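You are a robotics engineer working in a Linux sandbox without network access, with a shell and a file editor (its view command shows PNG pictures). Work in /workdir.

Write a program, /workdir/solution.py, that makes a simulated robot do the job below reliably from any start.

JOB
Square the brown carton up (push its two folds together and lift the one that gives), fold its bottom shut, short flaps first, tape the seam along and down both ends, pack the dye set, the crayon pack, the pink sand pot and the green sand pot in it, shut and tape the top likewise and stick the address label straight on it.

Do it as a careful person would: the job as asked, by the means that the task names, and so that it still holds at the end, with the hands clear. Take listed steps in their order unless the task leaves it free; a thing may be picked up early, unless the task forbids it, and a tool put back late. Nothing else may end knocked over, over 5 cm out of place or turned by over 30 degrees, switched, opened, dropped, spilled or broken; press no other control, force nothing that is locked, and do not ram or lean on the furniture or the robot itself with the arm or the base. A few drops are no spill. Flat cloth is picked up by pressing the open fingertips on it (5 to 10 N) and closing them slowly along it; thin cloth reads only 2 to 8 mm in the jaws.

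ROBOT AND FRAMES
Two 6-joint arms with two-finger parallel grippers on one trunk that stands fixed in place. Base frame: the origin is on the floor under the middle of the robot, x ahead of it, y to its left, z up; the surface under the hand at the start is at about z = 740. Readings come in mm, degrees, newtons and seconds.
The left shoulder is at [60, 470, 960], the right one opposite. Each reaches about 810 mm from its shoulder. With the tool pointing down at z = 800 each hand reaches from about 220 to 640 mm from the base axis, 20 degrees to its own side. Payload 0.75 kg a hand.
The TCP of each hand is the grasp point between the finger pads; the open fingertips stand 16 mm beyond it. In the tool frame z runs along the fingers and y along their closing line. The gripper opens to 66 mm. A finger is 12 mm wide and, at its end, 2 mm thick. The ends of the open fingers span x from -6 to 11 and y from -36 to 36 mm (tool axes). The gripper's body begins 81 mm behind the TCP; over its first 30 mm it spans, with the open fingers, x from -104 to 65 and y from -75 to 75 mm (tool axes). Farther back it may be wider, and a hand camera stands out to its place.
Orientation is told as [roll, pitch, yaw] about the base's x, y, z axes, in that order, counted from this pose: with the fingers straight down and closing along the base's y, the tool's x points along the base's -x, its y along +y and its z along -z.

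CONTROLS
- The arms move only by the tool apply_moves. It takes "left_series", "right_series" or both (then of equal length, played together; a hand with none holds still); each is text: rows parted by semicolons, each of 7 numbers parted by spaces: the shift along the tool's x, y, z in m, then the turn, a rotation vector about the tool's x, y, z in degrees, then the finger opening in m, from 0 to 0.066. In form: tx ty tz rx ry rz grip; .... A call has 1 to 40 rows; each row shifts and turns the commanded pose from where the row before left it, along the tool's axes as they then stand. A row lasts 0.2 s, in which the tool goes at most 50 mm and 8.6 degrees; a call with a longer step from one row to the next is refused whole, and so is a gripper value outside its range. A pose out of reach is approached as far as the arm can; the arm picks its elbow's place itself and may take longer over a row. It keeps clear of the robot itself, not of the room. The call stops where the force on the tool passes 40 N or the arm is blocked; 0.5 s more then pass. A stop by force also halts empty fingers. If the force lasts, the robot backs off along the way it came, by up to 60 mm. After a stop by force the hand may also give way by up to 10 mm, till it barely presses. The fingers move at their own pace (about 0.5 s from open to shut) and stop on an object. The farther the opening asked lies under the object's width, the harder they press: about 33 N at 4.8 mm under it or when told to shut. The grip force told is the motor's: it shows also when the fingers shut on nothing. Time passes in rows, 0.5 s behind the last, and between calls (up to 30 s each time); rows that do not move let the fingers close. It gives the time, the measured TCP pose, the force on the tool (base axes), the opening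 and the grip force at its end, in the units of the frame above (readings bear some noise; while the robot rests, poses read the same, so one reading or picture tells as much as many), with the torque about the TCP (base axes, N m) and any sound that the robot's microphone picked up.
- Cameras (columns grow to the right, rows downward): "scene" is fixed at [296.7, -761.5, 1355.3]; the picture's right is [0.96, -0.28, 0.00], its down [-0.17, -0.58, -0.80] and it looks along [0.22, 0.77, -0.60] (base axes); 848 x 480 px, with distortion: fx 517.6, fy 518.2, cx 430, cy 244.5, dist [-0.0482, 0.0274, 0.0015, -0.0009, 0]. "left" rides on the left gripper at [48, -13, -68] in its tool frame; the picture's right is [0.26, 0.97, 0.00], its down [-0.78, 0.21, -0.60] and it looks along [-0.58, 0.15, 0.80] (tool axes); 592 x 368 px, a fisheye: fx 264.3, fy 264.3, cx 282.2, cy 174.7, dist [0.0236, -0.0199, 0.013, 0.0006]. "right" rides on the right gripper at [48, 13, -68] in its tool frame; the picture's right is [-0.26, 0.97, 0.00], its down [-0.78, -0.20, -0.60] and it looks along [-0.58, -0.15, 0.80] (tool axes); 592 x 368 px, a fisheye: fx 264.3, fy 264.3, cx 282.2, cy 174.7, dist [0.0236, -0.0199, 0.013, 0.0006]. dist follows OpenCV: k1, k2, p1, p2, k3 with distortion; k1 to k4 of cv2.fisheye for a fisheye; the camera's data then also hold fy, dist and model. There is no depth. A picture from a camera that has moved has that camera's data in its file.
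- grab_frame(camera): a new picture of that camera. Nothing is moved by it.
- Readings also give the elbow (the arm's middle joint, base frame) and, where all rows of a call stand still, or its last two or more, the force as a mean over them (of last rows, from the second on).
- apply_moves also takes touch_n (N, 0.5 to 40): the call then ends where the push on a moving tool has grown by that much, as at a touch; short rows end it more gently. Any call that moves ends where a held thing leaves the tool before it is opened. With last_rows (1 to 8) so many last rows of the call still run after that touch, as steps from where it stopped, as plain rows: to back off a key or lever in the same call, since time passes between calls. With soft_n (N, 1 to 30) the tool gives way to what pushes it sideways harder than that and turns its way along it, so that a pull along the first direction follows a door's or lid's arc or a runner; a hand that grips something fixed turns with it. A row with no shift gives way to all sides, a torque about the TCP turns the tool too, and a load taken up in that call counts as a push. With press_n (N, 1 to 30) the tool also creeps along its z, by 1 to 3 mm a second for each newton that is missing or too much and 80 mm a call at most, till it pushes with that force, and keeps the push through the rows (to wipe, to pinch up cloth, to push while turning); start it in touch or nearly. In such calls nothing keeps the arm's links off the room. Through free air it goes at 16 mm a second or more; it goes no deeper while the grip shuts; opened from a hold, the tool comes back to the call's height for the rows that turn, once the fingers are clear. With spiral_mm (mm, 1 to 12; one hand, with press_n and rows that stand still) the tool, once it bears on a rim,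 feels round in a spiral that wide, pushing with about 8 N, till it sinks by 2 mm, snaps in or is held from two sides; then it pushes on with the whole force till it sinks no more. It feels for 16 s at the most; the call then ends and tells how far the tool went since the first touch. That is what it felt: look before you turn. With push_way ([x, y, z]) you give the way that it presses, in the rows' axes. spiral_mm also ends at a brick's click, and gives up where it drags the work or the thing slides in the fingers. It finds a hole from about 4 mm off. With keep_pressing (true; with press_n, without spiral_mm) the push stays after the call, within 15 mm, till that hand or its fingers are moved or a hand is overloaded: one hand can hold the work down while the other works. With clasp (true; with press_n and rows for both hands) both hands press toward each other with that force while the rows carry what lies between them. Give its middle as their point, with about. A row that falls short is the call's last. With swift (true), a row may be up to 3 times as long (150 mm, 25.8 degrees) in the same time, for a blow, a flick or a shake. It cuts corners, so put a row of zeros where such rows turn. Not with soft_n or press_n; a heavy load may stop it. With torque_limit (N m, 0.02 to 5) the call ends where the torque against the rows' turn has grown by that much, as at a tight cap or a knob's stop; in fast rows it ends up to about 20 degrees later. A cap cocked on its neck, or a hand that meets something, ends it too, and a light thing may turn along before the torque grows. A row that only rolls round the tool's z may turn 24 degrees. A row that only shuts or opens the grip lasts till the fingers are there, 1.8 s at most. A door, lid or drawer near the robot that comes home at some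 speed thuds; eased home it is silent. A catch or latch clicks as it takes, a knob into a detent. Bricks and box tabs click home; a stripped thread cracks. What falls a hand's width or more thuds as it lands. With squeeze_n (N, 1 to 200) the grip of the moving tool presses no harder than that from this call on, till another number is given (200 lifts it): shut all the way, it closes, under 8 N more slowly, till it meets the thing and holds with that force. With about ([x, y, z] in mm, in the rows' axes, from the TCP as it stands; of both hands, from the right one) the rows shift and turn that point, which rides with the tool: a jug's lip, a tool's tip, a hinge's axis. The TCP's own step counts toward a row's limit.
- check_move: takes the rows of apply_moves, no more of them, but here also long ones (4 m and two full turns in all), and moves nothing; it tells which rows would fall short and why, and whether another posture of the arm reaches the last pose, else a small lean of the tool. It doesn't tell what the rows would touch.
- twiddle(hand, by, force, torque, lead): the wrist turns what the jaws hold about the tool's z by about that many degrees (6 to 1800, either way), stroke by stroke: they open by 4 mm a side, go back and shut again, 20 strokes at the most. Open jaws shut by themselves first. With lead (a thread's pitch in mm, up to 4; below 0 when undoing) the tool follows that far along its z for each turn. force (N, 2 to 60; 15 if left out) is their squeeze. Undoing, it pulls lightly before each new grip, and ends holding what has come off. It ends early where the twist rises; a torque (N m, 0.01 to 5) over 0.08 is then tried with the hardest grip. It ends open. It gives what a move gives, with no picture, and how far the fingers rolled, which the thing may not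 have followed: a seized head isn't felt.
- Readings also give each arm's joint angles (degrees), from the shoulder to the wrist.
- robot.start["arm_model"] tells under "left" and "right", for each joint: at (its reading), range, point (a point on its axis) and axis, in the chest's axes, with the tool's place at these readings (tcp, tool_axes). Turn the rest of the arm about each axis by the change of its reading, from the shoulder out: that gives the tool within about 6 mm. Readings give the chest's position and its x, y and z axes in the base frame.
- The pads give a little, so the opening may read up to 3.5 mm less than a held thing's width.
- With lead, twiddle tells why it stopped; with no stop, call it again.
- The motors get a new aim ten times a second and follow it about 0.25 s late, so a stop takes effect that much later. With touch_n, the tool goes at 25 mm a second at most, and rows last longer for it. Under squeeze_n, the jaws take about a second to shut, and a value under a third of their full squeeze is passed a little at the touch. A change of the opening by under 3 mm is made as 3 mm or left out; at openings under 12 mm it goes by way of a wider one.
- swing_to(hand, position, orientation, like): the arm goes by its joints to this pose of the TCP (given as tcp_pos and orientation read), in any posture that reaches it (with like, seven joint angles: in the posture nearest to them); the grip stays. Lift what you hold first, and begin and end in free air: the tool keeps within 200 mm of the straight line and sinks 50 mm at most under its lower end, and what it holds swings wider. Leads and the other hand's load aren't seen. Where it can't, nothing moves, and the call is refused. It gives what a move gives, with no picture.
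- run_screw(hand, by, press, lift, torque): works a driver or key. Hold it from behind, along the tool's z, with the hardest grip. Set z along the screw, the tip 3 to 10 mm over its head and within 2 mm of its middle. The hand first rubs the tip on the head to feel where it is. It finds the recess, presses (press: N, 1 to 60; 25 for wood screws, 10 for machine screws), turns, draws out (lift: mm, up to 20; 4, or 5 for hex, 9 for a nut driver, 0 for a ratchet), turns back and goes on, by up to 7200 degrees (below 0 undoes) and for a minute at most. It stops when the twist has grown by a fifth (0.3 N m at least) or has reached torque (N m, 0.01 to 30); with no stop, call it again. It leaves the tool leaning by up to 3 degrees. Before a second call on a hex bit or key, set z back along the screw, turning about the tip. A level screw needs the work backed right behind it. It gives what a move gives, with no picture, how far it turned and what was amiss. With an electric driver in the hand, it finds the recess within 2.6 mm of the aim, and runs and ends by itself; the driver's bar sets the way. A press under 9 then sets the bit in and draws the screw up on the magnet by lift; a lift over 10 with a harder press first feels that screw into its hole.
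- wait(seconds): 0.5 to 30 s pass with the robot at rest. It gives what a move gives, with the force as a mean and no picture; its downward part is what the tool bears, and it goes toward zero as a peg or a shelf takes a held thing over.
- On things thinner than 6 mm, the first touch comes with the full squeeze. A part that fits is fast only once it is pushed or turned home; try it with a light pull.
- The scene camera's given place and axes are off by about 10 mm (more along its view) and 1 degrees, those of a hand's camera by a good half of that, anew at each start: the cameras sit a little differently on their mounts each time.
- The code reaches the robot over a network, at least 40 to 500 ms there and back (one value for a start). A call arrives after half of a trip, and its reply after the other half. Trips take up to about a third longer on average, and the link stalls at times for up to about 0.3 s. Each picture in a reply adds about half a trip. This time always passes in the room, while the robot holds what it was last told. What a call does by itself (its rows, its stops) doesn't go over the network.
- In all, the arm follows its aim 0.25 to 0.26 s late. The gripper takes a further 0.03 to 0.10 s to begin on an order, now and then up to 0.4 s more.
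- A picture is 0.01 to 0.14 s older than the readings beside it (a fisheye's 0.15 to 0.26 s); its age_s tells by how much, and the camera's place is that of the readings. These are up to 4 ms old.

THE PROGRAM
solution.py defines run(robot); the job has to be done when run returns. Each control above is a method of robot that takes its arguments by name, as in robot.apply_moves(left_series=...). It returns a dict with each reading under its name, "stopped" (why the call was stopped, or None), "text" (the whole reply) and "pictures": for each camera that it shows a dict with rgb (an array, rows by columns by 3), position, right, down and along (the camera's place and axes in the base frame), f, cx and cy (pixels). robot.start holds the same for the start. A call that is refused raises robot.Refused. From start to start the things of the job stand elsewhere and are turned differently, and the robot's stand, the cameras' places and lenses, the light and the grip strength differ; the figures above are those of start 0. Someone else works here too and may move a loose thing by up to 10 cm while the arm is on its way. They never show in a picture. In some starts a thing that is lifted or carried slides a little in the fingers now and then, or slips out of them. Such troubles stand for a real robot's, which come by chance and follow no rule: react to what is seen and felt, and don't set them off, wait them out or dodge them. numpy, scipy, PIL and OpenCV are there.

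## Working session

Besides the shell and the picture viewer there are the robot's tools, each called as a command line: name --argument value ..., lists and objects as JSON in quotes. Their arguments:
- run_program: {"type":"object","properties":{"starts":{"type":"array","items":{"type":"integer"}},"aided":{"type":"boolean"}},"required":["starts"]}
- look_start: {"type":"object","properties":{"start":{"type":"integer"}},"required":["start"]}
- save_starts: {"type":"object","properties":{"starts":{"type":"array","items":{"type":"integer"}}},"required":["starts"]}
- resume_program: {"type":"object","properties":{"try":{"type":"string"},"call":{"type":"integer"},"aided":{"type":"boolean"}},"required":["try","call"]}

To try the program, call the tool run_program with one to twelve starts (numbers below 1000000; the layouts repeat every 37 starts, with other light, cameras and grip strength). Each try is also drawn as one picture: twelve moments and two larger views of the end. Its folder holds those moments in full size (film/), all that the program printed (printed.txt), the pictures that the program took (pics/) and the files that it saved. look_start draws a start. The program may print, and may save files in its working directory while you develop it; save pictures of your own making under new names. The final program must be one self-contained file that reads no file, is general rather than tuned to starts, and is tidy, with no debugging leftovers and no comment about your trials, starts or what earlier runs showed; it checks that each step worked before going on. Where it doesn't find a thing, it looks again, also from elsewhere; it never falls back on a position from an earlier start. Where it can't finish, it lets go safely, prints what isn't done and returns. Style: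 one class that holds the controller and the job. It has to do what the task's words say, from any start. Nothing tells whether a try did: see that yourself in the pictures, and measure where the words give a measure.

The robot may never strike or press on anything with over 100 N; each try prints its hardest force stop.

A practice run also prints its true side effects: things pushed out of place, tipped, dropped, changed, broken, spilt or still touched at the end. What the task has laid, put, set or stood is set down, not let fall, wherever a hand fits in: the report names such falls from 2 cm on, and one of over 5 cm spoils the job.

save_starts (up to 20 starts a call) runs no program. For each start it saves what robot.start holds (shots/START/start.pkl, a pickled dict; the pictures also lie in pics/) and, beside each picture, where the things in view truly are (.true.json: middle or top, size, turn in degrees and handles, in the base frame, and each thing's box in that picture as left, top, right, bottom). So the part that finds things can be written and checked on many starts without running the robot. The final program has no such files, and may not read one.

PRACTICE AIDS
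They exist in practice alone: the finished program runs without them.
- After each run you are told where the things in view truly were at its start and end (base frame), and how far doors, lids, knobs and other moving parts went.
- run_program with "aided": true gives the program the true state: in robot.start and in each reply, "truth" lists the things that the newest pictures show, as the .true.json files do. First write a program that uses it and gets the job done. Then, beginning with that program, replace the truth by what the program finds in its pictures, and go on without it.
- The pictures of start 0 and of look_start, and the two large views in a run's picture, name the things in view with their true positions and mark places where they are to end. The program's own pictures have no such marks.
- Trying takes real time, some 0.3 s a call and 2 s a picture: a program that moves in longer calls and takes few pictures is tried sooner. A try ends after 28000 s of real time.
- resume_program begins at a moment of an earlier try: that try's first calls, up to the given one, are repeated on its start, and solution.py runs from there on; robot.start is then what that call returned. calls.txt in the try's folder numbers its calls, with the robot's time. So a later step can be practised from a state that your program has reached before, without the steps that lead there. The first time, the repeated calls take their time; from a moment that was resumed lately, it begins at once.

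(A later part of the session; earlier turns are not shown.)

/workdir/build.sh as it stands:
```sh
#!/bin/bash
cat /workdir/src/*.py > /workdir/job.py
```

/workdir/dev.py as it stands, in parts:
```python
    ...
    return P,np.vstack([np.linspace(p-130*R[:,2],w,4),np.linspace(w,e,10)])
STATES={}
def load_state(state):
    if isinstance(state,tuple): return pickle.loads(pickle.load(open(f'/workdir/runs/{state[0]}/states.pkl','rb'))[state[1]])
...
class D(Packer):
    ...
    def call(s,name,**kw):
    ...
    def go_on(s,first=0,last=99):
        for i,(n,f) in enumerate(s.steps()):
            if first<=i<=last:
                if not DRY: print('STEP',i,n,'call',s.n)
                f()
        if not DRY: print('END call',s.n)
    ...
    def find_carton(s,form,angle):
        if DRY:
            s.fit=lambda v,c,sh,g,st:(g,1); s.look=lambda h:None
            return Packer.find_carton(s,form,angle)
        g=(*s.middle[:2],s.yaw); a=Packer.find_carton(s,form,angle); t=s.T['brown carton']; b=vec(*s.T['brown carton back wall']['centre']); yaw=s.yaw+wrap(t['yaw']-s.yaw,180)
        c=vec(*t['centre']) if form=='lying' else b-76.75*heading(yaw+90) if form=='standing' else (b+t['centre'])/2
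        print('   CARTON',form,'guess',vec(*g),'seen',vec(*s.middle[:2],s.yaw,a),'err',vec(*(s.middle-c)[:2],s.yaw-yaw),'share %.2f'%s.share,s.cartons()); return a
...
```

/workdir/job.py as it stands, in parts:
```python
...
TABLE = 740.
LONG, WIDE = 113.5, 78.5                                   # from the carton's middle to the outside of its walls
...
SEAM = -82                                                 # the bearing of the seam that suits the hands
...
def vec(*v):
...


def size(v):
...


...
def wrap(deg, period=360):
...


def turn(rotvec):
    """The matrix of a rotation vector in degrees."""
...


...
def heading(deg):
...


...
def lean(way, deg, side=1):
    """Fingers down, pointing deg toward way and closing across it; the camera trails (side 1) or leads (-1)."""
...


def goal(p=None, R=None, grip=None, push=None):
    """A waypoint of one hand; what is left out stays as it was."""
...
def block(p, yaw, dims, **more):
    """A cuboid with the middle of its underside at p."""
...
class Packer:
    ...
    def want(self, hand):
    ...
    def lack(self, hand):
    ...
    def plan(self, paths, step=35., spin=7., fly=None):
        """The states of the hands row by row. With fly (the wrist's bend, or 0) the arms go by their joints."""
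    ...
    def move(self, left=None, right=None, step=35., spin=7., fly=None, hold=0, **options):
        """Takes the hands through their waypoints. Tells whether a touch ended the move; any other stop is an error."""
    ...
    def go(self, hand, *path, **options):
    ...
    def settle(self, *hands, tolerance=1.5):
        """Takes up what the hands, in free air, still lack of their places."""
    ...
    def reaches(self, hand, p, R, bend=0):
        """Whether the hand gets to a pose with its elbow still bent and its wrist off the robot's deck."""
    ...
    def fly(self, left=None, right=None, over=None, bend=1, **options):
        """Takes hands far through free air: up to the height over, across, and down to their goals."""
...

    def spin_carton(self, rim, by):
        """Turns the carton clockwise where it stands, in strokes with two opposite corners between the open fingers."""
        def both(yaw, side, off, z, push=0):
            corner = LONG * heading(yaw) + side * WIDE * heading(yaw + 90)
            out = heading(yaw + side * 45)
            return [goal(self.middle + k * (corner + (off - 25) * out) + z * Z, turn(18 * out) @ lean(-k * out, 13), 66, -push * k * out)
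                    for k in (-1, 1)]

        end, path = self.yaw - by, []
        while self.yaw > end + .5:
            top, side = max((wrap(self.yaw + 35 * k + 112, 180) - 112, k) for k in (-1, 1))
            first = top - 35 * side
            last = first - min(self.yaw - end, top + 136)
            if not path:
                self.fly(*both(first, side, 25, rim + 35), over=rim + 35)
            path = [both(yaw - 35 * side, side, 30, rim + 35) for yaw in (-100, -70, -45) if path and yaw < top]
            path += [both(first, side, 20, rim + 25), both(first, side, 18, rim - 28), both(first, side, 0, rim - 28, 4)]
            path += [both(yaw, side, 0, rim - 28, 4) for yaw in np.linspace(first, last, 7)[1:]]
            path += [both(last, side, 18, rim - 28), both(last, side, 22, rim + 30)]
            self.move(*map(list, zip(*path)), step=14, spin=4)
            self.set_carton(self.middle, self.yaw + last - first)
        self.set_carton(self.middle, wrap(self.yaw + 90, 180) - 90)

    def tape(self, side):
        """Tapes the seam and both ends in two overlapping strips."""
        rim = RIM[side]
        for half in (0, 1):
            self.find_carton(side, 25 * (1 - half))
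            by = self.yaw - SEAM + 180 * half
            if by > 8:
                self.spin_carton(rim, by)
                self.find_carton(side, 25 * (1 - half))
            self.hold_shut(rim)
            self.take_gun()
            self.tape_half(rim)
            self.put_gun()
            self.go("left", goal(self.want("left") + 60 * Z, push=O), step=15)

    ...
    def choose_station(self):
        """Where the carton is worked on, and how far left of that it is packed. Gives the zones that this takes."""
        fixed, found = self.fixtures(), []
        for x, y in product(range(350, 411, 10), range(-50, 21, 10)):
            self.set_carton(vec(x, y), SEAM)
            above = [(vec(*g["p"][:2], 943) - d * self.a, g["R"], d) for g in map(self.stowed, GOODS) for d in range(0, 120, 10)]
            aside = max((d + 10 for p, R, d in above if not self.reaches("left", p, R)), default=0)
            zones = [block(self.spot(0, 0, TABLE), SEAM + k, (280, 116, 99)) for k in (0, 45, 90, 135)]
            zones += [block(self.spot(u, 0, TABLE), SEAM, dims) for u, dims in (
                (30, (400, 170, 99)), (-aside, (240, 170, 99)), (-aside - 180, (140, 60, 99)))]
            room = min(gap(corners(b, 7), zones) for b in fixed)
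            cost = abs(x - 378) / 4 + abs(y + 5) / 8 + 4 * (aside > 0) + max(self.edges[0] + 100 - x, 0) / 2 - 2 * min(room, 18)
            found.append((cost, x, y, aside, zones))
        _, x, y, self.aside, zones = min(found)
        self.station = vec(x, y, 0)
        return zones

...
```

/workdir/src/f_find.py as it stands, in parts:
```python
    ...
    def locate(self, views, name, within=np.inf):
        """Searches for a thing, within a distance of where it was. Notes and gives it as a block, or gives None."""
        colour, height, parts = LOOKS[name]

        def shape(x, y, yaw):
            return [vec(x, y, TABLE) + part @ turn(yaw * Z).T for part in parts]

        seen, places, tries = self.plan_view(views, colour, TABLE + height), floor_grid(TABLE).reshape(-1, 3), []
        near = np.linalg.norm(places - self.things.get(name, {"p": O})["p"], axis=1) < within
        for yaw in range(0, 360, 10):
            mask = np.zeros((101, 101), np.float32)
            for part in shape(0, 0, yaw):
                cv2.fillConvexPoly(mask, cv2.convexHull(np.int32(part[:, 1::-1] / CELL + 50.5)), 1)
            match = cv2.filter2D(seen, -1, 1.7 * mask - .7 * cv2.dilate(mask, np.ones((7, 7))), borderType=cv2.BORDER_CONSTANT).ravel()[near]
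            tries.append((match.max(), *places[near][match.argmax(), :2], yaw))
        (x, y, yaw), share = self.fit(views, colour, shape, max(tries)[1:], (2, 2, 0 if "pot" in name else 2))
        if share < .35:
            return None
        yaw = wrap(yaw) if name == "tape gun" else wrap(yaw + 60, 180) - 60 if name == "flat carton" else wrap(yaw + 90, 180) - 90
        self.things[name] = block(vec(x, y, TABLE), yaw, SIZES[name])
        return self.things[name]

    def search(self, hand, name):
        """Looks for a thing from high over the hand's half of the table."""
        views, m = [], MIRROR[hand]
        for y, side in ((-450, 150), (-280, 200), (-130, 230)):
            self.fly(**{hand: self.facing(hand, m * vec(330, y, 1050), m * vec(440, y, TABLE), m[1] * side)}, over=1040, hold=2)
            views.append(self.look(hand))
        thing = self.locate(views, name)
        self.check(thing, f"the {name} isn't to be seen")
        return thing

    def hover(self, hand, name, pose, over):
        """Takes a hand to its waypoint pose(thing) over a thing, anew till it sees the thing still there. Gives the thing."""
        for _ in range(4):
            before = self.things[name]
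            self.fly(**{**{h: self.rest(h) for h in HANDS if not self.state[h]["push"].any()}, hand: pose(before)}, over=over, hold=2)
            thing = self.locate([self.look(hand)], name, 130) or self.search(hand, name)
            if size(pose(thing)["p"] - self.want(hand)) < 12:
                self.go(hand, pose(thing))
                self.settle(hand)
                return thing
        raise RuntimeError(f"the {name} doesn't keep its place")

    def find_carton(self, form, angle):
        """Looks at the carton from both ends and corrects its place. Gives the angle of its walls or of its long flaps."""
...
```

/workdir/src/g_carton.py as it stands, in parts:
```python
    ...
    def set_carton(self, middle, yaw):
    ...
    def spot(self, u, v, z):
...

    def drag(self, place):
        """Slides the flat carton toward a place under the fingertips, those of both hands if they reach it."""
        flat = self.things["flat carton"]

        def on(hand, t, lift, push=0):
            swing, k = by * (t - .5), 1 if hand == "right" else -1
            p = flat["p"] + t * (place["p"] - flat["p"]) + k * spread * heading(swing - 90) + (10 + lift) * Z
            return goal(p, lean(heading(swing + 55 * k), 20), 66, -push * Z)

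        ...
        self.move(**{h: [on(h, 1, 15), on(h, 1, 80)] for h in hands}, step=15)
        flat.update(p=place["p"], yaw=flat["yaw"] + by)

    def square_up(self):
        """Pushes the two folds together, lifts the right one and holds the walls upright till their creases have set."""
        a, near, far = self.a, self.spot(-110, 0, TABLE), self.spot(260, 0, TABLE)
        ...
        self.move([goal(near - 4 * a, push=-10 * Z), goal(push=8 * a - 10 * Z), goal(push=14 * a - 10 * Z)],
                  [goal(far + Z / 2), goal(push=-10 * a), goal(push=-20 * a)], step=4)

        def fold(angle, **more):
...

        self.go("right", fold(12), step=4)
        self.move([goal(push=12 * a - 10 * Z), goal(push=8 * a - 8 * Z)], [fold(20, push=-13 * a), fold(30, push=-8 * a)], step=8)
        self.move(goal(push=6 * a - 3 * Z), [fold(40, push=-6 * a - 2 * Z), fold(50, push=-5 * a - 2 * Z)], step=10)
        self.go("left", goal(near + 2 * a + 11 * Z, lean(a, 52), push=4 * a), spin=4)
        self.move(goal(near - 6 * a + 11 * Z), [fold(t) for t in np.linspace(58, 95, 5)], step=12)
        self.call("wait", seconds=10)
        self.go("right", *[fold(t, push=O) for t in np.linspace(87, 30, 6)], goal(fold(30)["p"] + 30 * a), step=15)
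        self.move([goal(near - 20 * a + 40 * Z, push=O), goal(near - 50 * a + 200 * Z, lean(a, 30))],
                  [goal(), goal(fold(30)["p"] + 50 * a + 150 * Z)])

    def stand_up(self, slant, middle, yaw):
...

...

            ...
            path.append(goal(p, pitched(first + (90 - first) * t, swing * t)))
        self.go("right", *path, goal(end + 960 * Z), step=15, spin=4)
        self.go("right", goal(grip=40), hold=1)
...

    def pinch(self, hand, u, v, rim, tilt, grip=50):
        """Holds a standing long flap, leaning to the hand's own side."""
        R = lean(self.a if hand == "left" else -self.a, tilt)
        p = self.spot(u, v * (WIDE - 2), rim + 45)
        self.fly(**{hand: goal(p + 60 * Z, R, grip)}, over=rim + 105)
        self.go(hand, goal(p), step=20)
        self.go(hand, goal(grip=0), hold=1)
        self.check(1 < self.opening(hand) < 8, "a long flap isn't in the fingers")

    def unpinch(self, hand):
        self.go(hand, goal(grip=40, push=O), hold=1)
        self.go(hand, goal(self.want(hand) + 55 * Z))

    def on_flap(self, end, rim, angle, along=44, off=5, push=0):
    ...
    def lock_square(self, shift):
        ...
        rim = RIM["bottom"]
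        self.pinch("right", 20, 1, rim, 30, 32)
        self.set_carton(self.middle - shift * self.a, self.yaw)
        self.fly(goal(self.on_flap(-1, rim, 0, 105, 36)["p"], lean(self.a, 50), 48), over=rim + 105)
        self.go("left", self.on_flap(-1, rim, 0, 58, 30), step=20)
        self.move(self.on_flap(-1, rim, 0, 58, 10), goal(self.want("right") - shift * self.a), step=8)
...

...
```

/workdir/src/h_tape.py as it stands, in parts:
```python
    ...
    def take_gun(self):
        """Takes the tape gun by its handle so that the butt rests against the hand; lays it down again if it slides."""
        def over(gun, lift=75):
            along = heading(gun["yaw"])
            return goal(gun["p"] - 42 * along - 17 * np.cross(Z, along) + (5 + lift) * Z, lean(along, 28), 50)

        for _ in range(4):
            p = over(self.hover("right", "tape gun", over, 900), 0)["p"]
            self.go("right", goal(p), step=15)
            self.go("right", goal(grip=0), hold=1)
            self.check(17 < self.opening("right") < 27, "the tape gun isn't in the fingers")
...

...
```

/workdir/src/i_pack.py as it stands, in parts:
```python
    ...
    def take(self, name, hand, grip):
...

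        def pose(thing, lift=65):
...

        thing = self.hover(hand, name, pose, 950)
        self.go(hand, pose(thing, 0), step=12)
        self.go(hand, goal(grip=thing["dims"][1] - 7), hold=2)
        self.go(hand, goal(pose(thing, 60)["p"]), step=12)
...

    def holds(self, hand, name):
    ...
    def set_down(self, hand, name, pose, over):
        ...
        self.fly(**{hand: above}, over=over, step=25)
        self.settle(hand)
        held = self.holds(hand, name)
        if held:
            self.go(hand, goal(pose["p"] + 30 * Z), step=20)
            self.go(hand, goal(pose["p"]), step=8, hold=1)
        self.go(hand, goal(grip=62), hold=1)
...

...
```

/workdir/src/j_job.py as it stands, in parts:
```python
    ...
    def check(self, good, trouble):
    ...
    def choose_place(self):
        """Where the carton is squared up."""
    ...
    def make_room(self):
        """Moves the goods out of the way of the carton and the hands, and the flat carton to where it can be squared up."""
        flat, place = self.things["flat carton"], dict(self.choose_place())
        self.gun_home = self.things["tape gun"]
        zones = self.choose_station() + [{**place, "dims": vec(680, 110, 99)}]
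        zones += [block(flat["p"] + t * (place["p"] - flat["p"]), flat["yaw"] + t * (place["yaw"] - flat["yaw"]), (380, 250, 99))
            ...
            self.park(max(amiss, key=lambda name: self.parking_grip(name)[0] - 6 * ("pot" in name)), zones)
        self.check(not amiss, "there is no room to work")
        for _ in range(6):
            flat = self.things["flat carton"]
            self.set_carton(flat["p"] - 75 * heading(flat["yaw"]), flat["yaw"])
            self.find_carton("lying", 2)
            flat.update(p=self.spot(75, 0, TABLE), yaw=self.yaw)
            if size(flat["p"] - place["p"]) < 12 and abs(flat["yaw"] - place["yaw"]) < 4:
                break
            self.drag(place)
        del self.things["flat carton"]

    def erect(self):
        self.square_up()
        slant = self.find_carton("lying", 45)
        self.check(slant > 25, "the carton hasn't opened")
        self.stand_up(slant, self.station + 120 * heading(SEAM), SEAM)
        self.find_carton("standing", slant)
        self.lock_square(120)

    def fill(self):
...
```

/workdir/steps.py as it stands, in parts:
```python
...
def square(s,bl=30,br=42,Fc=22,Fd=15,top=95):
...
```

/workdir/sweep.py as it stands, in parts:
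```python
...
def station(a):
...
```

View /workdir/v/a.png

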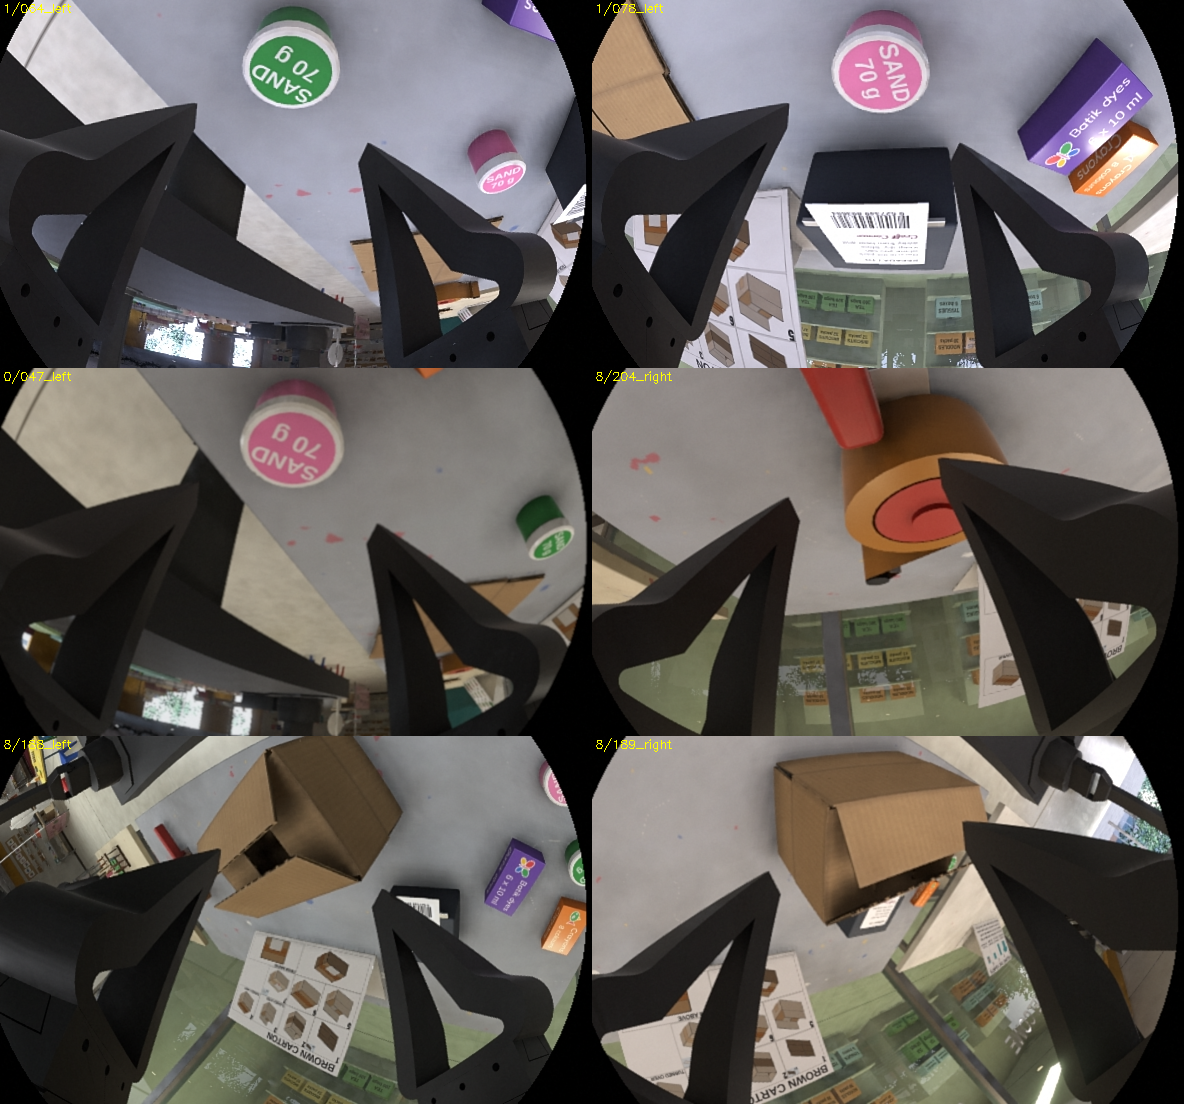

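```bash
cd /workdir && for s in 6 8 9; do grep -E "square_up:7(29|33|39)|stand_up:7(61|71|72)" runs/079_start$s/log.txt | cut -c1-150; done; sed -n '/STEP 3/,$p' runs/079_start8/log.txt | grep -vE "find_carton|^ +\{" | cut -c1-150 | awk 'NR>1' | grep -E "\|.*\|" | tail -32
```

```text
[100|207] square_up:729 l 438,51,743 e -0,-2,2 g66 F8 r 447,-335,745 e 1,-2,3 g66 F14  
[101|210] square_up:733 l 438,51,743 e -1,1,0 g66 F19 r 444,-322,747 e -1,2,1 g66 F20   | 440,-137,746 y-89 t0 
[102|212] square_up:739 r 444,-318,771 e -1,-1,2 g66 F21   | 440,-134,758 y-89 t0 lw11
[117|257] stand_up:761 r 349,-139,876 e 3,1,3 g3 F3   | 430,-117,806 y-92 t31 bbf-14
[118|265] stand_up:771 r 473,-42,975 e 7,-3,15 g3 F11   | 424,-52,864 y-76 t86 lbf6 ltf-9 lw45
[119|266] stand_up:772 r 467,-40,959 e 2,-1,-1 g40 F3   | 425,-55,864 y-62 t90 lw39
[106|186] square_up:729 l 422,49,746 e 2,0,5 g66 F20 r 462,-337,744 e 1,-2,2 g66 F13  
[107|188] square_up:733 l 422,49,746 e 1,3,0 g66 F17 r 458,-324,746 e -2,2,1 g66 F18   | 436,-134,746 y-84 t0 
[108|190] square_up:739 r 459,-321,771 e -1,-1,2 g66 F21   | 435,-132,759 y-84 t0 lw12
[123|232] stand_up:761 r 346,-149,876 e 2,-0,3 g3 F4   | 422,-116,806 y-87 t31 bbf-14
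[124|239] stand_up:771 r 469,-70,970 e 3,-1,10 g3 F13   | 408,-71,864 y-79 t90 lw44
[125|240] stand_up:772 r 468,-70,959 e 3,-1,-1 g40 F4   | 406,-73,864 y-77 t90 lw44
[81|142] square_up:729 l 445,108,744 e 3,-1,3 g65 F11 r 447,-276,745 e 1,0,3 g66 F19  
[82|144] square_up:733 l 443,109,744 e 1,2,-0 g66 F19 r 447,-267,747 e 1,0,1 g66 F19   | 440,-78,747 y-89 t0 
[83|146] square_up:739 r 447,-264,770 e 1,-3,1 g66 F22   | 439,-76,758 y-89 t0 lw12
[98|187] stand_up:761 r 351,-83,871 e 2,0,2 g3 F4   | 432,-60,806 y-92 t29 bbf-8 lw5
[99|194] stand_up:771 r 466,-40,968 e 1,-1,8 g2 F8   | 412,-38,864 y-82 t91 lw39
[100|196] stand_up:772 r 467,-40,969 e 1,-1,9 g39 F6   | 411,-38,864 y-82 t90 lw39
[142|274] pinch:779 l 381,83,1020 e -1,0,1 g48 F4   | 370,-13,864 y-77 t90 lbf62 lw86
[146|279] unpinch:785 r 455,-21,957 e 2,-1,-2 g40 F8   | 370,-12,864 y-76 t90 lbf62 lw86
[151|292] fold_short:812 r 427,-101,870 e 4,-4,3 g0 F12   | 370,-14,864 y-76 t90 lbf57 lw86 rbf156
[152|302] fold_short:813   | 370,-15,864 y-76 t90 lbf57 lw86 rbf156
[153|305] fold_short:815 r 420,-86,1013 e -1,-0,1 g0 F10   | 370,-15,864 y-76 t90 lbf57 lw86 rbf135
[157|312] pinch:781 r 464,-61,956 e 1,-0,-2 g2 F7   | 368,-14,864 y-77 t90 lbf57 lw86 rbf133
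[159|314] unpinch:786 l 433,69,1014 e -0,1,1 g40 F3   | 368,-14,864 y-77 t90 lbf57 lw86 rbf132
[163|326] fold_short:812 l 384,78,869 e 0,2,1 g0 F12   | 368,-14,864 y-77 t90 lbf157 lw87 rbf95
[164|336] fold_short:813   | 368,-13,864 y-77 t90 lbf157 lw87 rbf95
[165|339] fold_short:815 l 384,63,1010 e -2,-1,-2 g0 F10   | 368,-13,864 y-77 t90 lbf98 lw87 rbf95
[176|360] fold_long:827 l 387,64,922 e 1,-3,7 g0 F13   | 366,-12,864 y-76 t90 bbf90 lbf95 lw87 rbf94
[177|362] fold_long:830 l 391,64,918 e -2,-5,5 g0 F22   | 367,-11,864 y-76 t90 bbf90 lbf95 lw87 rbf94
[181|370] fold_long:834 l 395,66,918 e 3,-2,4 g0 F20 r 338,-8,919 e -2,2,4 g0 F14   | 380,-10,864 y-70 t90 bbf90 fbf90 lbf95 lw87 rbf94
[184|380] fold_long:839 r 241,-109,1064 e -0,1,0 g0 F5   | 378,-11,864 y-70 t90 bbf90 fbf53 lbf95 lw87 rbf94
[185|382] fold_long:840 l 392,69,979 e -1,-0,-0 g0 F4   | 371,-6,864 y-69 t90 bbf53 fbf53 lbf95 lw87 rbf94
[192|397] spin_carton:967 l 286,90,942 e -1,-1,-2 g66 F3 r 470,-108,945 e 1,-0,1 g66 F3   | 372,-4,864 y-83 t90 bbf53 fbf53 lbf95 lw87 rbf94
[201|412] hold_shut:847 l 370,74,919 e 1,1,3 g65 F25   | 372,-3,864 y-83 t90 bbf90 fbf90 lbf95 lw87 rbf94
```

```bash
cd /workdir && python3 - <<'E'
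import re
def sub(f,a,b,n=1):
    s=open(f).read(); assert s.count(a)>=1,(f,a); open(f,'w').write(s.replace(a,b) if n==0 else s.replace(a,b,n))
f='src/f_find.py'
sub(f,'''        near = np.linalg.norm(places - self.things.get(name, {"p": O})["p"], axis=1) < within
        for yaw in range(0, 360, 10):''','''        was = self.things.get(name, block(O, 0, O))
        near = np.linalg.norm(places - was["p"], axis=1) < within
        for yaw in was["yaw"] + np.arange(-40, 41, 10) if name == "tape gun" and within < np.inf else range(0, 360, 10):''')
sub(f,'share < .35','share < .15')
sub(f,'''                self.go(hand, pose(thing))
                self.settle(hand)
                return thing''','''                return thing''')
f='src/i_pack.py'
sub(f,'self.go(hand, pose(thing, 0), step=12)\n','self.go(hand, pose(thing, 40), pose(thing, 0), step=12)\n')
sub(f,'''        self.settle(hand)
        held = self.holds(hand, name)
        if held:
            self.go(hand, goal(pose["p"] + 30 * Z), step=20)
''','''        held = self.holds(hand, name)
        if held:
            self.go(hand, goal(pose["p"] + 30 * Z), step=20)
''')
f='src/h_tape.py'
sub(f,'''        def over(gun, lift=75):
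            along = heading(gun["yaw"])
            return goal(gun["p"] - 42 * along - 17 * np.cross(Z, along) + (5 + lift) * Z, lean(along, 28), 50)
''','''        def over(gun, lift=100, back=50):
            along = heading(gun["yaw"])
            return goal(gun["p"] - (42 + back) * along - 17 * np.cross(Z, along) + (5 + lift) * Z, lean(along, 28), 50)
''')
sub(f,'''            p = over(self.hover("right", "tape gun", over, 900), 0)["p"]
            self.go("right", goal(p), step=15)
''','''            gun = self.hover("right", "tape gun", over, 900)
            self.go("right", over(gun, 65, 0), over(gun, 0, 0), step=15)
            p = self.want("right")
''')
f='src/g_carton.py'
sub(f,'''        """Pushes the two folds together, lifts the right one and holds the walls upright till their creases have set."""''',
'''        """Pushes the folds together, lifts the right one and holds the walls up till their creases have set, unless it slips."""''')
sub(f,'[goal(far + Z / 2), goal(push=-10 * a), goal(push=-20 * a)]','[goal(far, push=-2 * Z), goal(push=-10 * a - 2 * Z), goal(push=-20 * a - 2 * Z)]')
sub(f,'''        self.go("right", fold(12), step=4)
        self.move([goal(push=12 * a - 10 * Z), goal(push=8 * a - 8 * Z)], [fold(20, push=-13 * a), fold(30, push=-8 * a)], step=8)
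        self.move(goal(push=6 * a - 3 * Z), [fold(40, push=-6 * a - 2 * Z), fold(50, push=-5 * a - 2 * Z)], step=10)
        self.go("left", goal(near + 2 * a + 11 * Z, lean(a, 52), push=4 * a), spin=4)
        self.move(goal(near - 6 * a + 11 * Z), [fold(t) for t in np.linspace(58, 95, 5)], step=12)
        self.call("wait", seconds=10)
        self.go("right", *[fold(t, push=O) for t in np.linspace(87, 30, 6)], goal(fold(30)["p"] + 30 * a), step=15)
        self.move([goal(near - 20 * a + 40 * Z, push=O), goal(near - 50 * a + 200 * Z, lean(a, 30))],
                  [goal(), goal(fold(30)["p"] + 50 * a + 150 * Z)])
''','''        self.go("right", fold(12, push=-20 * a), step=4)
        if self.lack("right") < 22:
            self.move([goal(push=12 * a - 10 * Z), goal(push=8 * a - 8 * Z)], [fold(20, push=-13 * a), fold(30, push=-8 * a)], step=8)
            self.move(goal(push=6 * a - 3 * Z), [fold(40, push=-6 * a - 2 * Z), fold(50, push=-5 * a - 2 * Z)], step=10)
            self.go("left", goal(near + 2 * a + 11 * Z, lean(a, 52), push=4 * a), spin=4)
            self.move(goal(near - 6 * a + 11 * Z), [fold(t) for t in np.linspace(58, 95, 5)], step=12)
            self.call("wait", seconds=10)
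            self.go("right", *[fold(t, push=O) for t in np.linspace(87, 30, 6)], goal(fold(30)["p"] + 30 * a), step=15)
        self.move([goal(near - 20 * a + 40 * Z, push=O), goal(near - 50 * a + 200 * Z, lean(a, 30))],
                  [goal(push=O), goal(fold(30)["p"] + 50 * a + 150 * Z)])
''')
sub(f,'goal(end + 960 * Z), step=15, spin=4)','goal(end + 972 * Z), step=15, spin=4, hold=2)')
sub(f,'''        R = lean(self.a if hand == "left" else -self.a, tilt)
        p = self.spot(u, v * (WIDE - 2), rim + 45)
        self.fly(**{hand: goal(p + 60 * Z, R, grip)}, over=rim + 105)
''','''        p = self.spot(u, v * (WIDE - 2), rim + 45)
        for R in (lean(self.a if hand == "left" else -self.a, tilt + more) for more in (0, 5, 10, 15)):
            above = p - 60 * R[:, 2] / -R[2, 2]
            if self.reaches(hand, p, R) and self.reaches(hand, above, R):
                break
        self.fly(**{hand: goal(above, R, grip)}, over=rim + 105)
''')
sub(f,'''        self.go(hand, goal(self.want(hand) + 55 * Z))
''','''        ahead = self.state[hand]["R"][:, 2]
        self.go(hand, goal(self.want(hand) + 55 * ahead / ahead[2]))

    def carry(self, middle, yaw):
        """Slides the carton, which the right hand holds by a flap, to another place."""
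        swing = turn((yaw - self.yaw) * Z)
        self.go("right", goal(middle + swing @ (self.want("right") - self.middle), swing @ self.state["right"]["R"]), step=10, spin=3)
        self.set_carton(middle, yaw)
''')
sub(f,'''        self.pinch("right", 20, 1, rim, 30, 32)
        self.set_carton(self.middle - shift * self.a, self.yaw)
''','''        self.pinch("right", 20, 1, rim, 30, 32)
        self.carry(self.station + shift * heading(SEAM), SEAM)
        self.set_carton(self.station, SEAM)
''')
f='src/j_job.py'
sub(f,'''        flat, place = self.things["flat carton"], dict(self.choose_place())
        self.gun_home = self.things["tape gun"]
''','''        self.gun_home, self.place = self.things["tape gun"], dict(self.choose_place())
        flat, place = self.things["flat carton"], self.place
''')
sub(f,'''        self.check(not amiss, "there is no room to work")
        for _ in range(6):
            flat = self.things["flat carton"]
            self.set_carton(flat["p"] - 75 * heading(flat["yaw"]), flat["yaw"])
            self.find_carton("lying", 2)
            flat.update(p=self.spot(75, 0, TABLE), yaw=self.yaw)
            if size(flat["p"] - place["p"]) < 12 and abs(flat["yaw"] - place["yaw"]) < 4:
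                break
            self.drag(place)
        del self.things["flat carton"]

    def erect(self):
        self.square_up()
        slant = self.find_carton("lying", 45)
        self.check(slant > 25, "the carton hasn't opened")
''','''        self.check(not amiss, "there is no room to work")

    def erect(self):
        """Slides the flat carton to its place, opens it and stands it up square."""
        flat, slant = self.things.pop("flat carton"), 2
        self.set_carton(flat["p"] - 75 * heading(flat["yaw"]), flat["yaw"])
        for _ in range(12):
            slant = self.find_carton("lying", slant)
            flat.update(p=self.spot(75, 0, TABLE), yaw=self.yaw)
            if slant > 20:
                break
            if size(flat["p"] - self.place["p"]) > 15 or abs(self.yaw - self.place["yaw"]) > 4:
                self.drag(flat, self.place)
            else:
                self.square_up()
                slant = 30
        else:
            raise RuntimeError("the carton doesn't open")
''')
sub(f,'"""Moves the goods out of the way of the carton and the hands, and the flat carton to where it can be squared up."""','"""Moves the goods out of the way of the carton and the hands."""')
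f='src/g_carton.py'
sub(f,'''    def drag(self, place):
        """Slides the flat carton toward a place under the fingertips, those of both hands if they reach it."""
        flat = self.things["flat carton"]

''','''    def drag(self, flat, place):
        """Slides the flat carton toward a place under the fingertips, those of both hands if they reach it."""
''')
sub(f,'''        flat.update(p=place["p"], yaw=flat["yaw"] + by)
''','''        self.set_carton(place["p"] - 75 * heading(flat["yaw"] + by), flat["yaw"] + by)
''')
f='dev.py'
sub(f,'''print('STEP',i,n,'call',s.n)''','''print('STEP',i,n,'call',s.n,'wall %.0f cpu %.0f'%(time.time()-T0,time.process_time()))''')
sub(f,'STATES={}\n','STATES={}; T0=time.time()\n')
sub(f,'''            s.fit=lambda v,c,sh,g,st:(g,1); s.look=lambda h:None
''','''            rg=np.random.default_rng(s.n+int(os.environ.get('SEED',0))*1000); J=float(os.environ.get('JIT',0))
            jit=J*rg.uniform(-1,1,4)*{'lying':(5,5,2,2),'standing':(22,22,14,4),'bottom':(12,12,8,0),'top':(12,12,8,0),'open':(12,12,5,0)}[form]
            s.fit=lambda v,c,sh,g,st:(vec(*g)+jit,1); s.look=lambda h:None
''')
E
bash build.sh; cat plan.py | head -40
```

```text
"""plan.py last starts...: dry run of the job on stored layouts, with a drawing"""
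import sys,os; sys.path.insert(0,'/workdir')
from sweep import *
import copy
def one(i):
    s=D(Mock(str(i))); s.W=set(); o=io.StringIO(); s.take_stock(); T0=copy.deepcopy(s.things); t=time.time()
    with contextlib.redirect_stdout(o):
        s.check=lambda g,t:g or ('room' in t or 'no hand' in t) and 1/0 if 0 else (None if g or not('room' in t or 'no hand' in t) else Packer.check(s,g,'   '+t[6:]))
        tr(s,s.make_room); T1=copy.deepcopy(s.things)
        tr(s,lambda:s.go_on(2,int(sys.argv[1])))
    im=np.full((230,560,3),255,np.uint8); px=lambda P:np.int32(np.c_[(560-P[:,1])/2.4,(720-P[:,0])/2.4])
    def dr(b,c,t=1): cv2.polylines(im,[cv2.convexHull(px(corners(b)))],True,c,t)
    for b in getattr(s,'zones',[]): dr(b,(200,200,200))
    for b in T0.values(): dr(b,(255,0,0))
    for b in T1.values(): dr(b,(0,0,255))
    dr(s.place,(0,160,0)); cv2.polylines(im,[px(vec((720,s.edges[1]),s.edges,(s.edges[0],-780)))],False,0); cv2.putText(im,str(i),(5,15),0,.5,0)
    W=sorted(w for w in s.W if not w.startswith(('HANDS NEAR 10','HANDS NEAR 0@fold_long')))
    return f'{i} '+' '.join(l for l in o.getvalue().split('\n') if l.startswith(('STA','PLA')))+f" parks {o.getvalue().count('PARKED')} {time.time()-t:.0f}s "+'; '.join(W).replace('HANDS NEAR','HN'),im
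if __name__=='__main__':
    R=Pool(2).map(one,[int(a) for a in sys.argv[2:]])
    for o,_ in R: print(o)
    I=[r[1] for r in R]; I+=[I[0]*0]*(-len(I)%3); cv2.imwrite('/workdir/v/a.png',np.vstack([np.hstack(I[k:k+3]) for k in range(0,len(I),3)]))
```

```bash
cd /workdir && export OMP_NUM_THREADS=1 && cat sweep.py | head -30; JIT=1 python3 plan.py 9 0 1 2 5 6 7 8 9
```

```text
import sys,os; sys.path.insert(0,'/workdir')
from dry import *
from dev import *
from multiprocessing import Pool
import io,contextlib
def fresh():
    s=D(Mock('9')); s.W=set(); s.things={'tape gun':block(vec(440,-560,TABLE),10,SIZES['tape gun'])}; s.gun_home=s.things['tape gun']; return s
def tr(s,f):
    e=io.StringIO()
    try:
        with contextlib.redirect_stderr(e): f()
    except RuntimeError as x:
        import traceback; s.W.add('FAIL@'+[x.name for x in traceback.extract_tb(x.__traceback__) if x.name not in('move','go','fly','plan','arc','line','route','<dictcomp>')][-1]+str(x)[3:9])
    if e.getvalue(): s.W.add('AIM')
def station(a):
    x,y,yaw=a; W=set()
    for side in('bottom','top'):
        for st in ('shut','tape'):
            s=fresh(); s.set_carton(vec(x,y),yaw); s.station=(s.middle,yaw)
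            tr(s,lambda:getattr(s,st)(side)); W|={side[0]+':'+w for w in s.W}
    s=fresh(); s.set_carton(vec(x,y),yaw); tr(s,lambda:s.turn_over(s.middle)); W|=s.W
    return a,W
def flat(a):
    x,y,yaw=a; s=fresh(); s.set_carton(vec(x,y,0)-75*heading(yaw),yaw); tr(s,s.square_up); tr(s,lambda:s.find_carton('lying',45))
    tr(s,lambda:s.stand_up(45,vec(378,-5,0)+120*heading(-82),-82)); tr(s,lambda:s.find_carton('standing',45)); tr(s,lambda:s.lock_square(120))
    return a,s.W
if __name__=='__main__':
    R=Pool(2).map(eval(sys.argv[2]),eval(sys.argv[1])); common=set.intersection(*[w for _,w in R]); print('ALL',sorted(common))
    for a,W in R: print(a,'; '.join(sorted(W-common)).replace('HANDS NEAR','HN').replace('left','l').replace('right','r').replace('STRETCHED','STR').replace('find_carton','fc').replace('tape_half','th').replace('spin_carton','spin'))
0 PLACE [ 445.9 -213.8 -104. ] -> [ 440. -140.  -90.] STATION [380.  20.   0.] 0 parks 3 6s FAIL@spin_carton right
1 PLACE [ 405.5 -226.7  -95. ] -> [ 440. -140.  -90.] STATION [380.  20.   0.] 0 parks 3 7s FAIL@spin_carton right
2 PLACE [ 429.3 -267.5 -110. ] -> [ 420. -180.  -83.] STATION [370. -50.   0.] 60 parks 5 15s left LIMIT@turn_over; right DECK@dab; right DECK@tape_half; right LIMIT@put_gun; right LIMIT@stand_up
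5 PLACE [ 450.7 -219.  -113. ] -> [ 440. -100.  -90.] STATION [380.  20.   0.] 0 parks 3 14s FAIL@stick_label left ; left DECK@spin_carton; left LIMIT@turn_over; left SINGULAR@take_label; left SINGULAR@turn_over; right STRETCHED@spin_carton
6 PLACE [ 491.  -212.9  -80. ] -> [ 440. -140.  -90.] STATION [380.  20.   0.] 0 parks 3 6s FAIL@spin_carton right
7 PLACE [409.1 -30.7 -54. ] -> [380. -40. -83.] STATION [380.  20.   0.] 0 parks 2 13s left DECK@spin_carton; left LIMIT@turn_over; right DECK@stand_up; right SINGULAR@put_gun; right SINGULAR@take_gun
8 PLACE [ 410. -200.  -90.] -> [ 420. -140.  -83.] STATION [380. -20.   0.] 40 parks 4 15s left LIMIT@turn_over; left SINGULAR@turn_over
9 PLACE [ 433.1 -138.9  -93. ] -> [420. -80. -90.] STATION [380.  20.   0.] 0 parks 2 12s left DECK@spin_carton; left LIMIT@turn_over
```

```bash
cd /workdir && export OMP_NUM_THREADS=1 && cat > ed.py <<'E'
def sub(f,a,b,n=1):
    f=f if '.' in f else 'src/'+[x for x in __import__('os').listdir('src') if x[0]==f][0]
    s=open(f).read(); assert s.count(a)>=1,(f,a); open(f,'w').write(s.replace(a,b) if n==0 else s.replace(a,b,n))
def between(f,a,b,new):
    f=f if '.' in f else 'src/'+[x for x in __import__('os').listdir('src') if x[0]==f][0]
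    s=open(f).read(); i=s.index(a); j=s.index(b,i) if b else len(s); open(f,'w').write(s[:i]+new+s[j:])
E
python3 - <<'E'
from ed import *
sub('j','abs(y + 5) / 8 + 4 * (aside > 0) +','abs(y + 5) / 6 +')
between('h','    def spin_carton','    def tape(','''    def spin_carton(self, rim, by):
        """Turns the carton clockwise, in strokes with two opposite corners between the open fingers, and onto its station."""
        def both(yaw, side, off, z, push=0, shift=O):
            corner = LONG * heading(yaw) + side * WIDE * heading(yaw + 90)
            out = heading(yaw + side * 45)
            return [goal(self.middle + shift + k * (corner + (off - 25) * out) + z * Z, turn(18 * out) @ lean(-k * out, 13), 66, -push * k * out)
                    for k in (-1, 1)]

        end, path = self.yaw - by, []
        while self.yaw > end + .5:
            top, side = max((wrap(self.yaw + 35 * k + 120 + 5 * (not path), 180) - 120 - 5 * (not path), k) for k in (-1, 1))
            first, shift = top - 35 * side, self.station - self.middle
            last = first - min(self.yaw - end, top + 141)
            if not path:
                self.fly(*both(first, side, 25, rim + 35), over=rim + 35)
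            path = [both(yaw - 35 * side, side, 30, rim + 35) for yaw in (-100, -70, -45) if path and yaw < top]
            path += [both(first, side, 20, rim + 25), both(first, side, 18, rim - 28), both(first, side, 0, rim - 28, 4)]
            path += [both(first + t * (last - first), side, 0, rim - 28, 4, min(2 * t, 1) * shift) for t in np.arange(1, 7) / 6]
            path += [both(last, side, 18, rim - 28, 0, shift), both(last, side, 22, rim + 30, 0, shift)]
            self.move(*map(list, zip(*path)), step=14, spin=4)
            self.set_carton(self.station, self.yaw + last - first)
        self.set_carton(self.middle, wrap(self.yaw + 90, 180) - 90)

''')
E
bash build.sh; JIT=1 python3 plan.py 9 0 1 2 5 6 7 8 9
```

```text
0 PLACE [ 445.9 -213.8 -104. ] -> [ 440. -140.  -90.] STATION [380. -10.   0.] 30 parks 2 12s left LIMIT@stick_label; left LIMIT@turn_over; left SINGULAR@turn_over
1 PLACE [ 405.5 -226.7  -95. ] -> [ 440. -140.  -90.] STATION [380. -10.   0.] 30 parks 3 13s 
2 PLACE [ 429.3 -267.5 -110. ] -> [ 420. -180.  -83.] STATION [370. -50.   0.] 60 parks 5 14s left LIMIT@turn_over; right LIMIT@stand_up
5 PLACE [ 450.7 -219.  -113. ] -> [ 440. -100.  -90.] STATION [380. -10.   0.] 30 parks 3 12s FAIL@stick_label left ; left SINGULAR@take_label
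6 PLACE [ 491.  -212.9  -80. ] -> [ 440. -140.  -90.] STATION [380. -10.   0.] 30 parks 3 11s 
7 PLACE [409.1 -30.7 -54. ] -> [380. -40. -83.] STATION [380. -10.   0.] 30 parks 2 12s left LIMIT@stick_label; left LIMIT@turn_over; left SINGULAR@turn_over; right DECK@stand_up; right SINGULAR@put_gun; right SINGULAR@take_gun
8 PLACE [ 410. -200.  -90.] -> [ 420. -140.  -83.] STATION [380. -10.   0.] 30 parks 4 13s left LIMIT@turn_over; left SINGULAR@turn_over
9 PLACE [ 433.1 -138.9  -93. ] -> [420. -80. -90.] STATION [380. -10.   0.] 30 parks 2 11s left LIMIT@stick_label; left LIMIT@turn_over; left SINGULAR@turn_over
```

```bash
cd /workdir && export OMP_NUM_THREADS=1 && python3 - <<'E'
from ed import *
sub('h','wrap(self.yaw + 35 * k + 120 + 5 * (not path), 180) - 120 - 5 * (not path)','wrap(self.yaw + 35 * k + 120, 180) - 120')
E
bash build.sh; JIT=1 python3 plan.py 9 0 6 | cut -c1-250
```

```text
0 PLACE [ 445.9 -213.8 -104. ] -> [ 440. -140.  -90.] STATION [380. -10.   0.] 30 parks 2 11s left LIMIT@stick_label; left LIMIT@turn_over; left SINGULAR@turn_over
6 PLACE [ 491.  -212.9  -80. ] -> [ 440. -140.  -90.] STATION [380. -10.   0.] 30 parks 3 11s 
```

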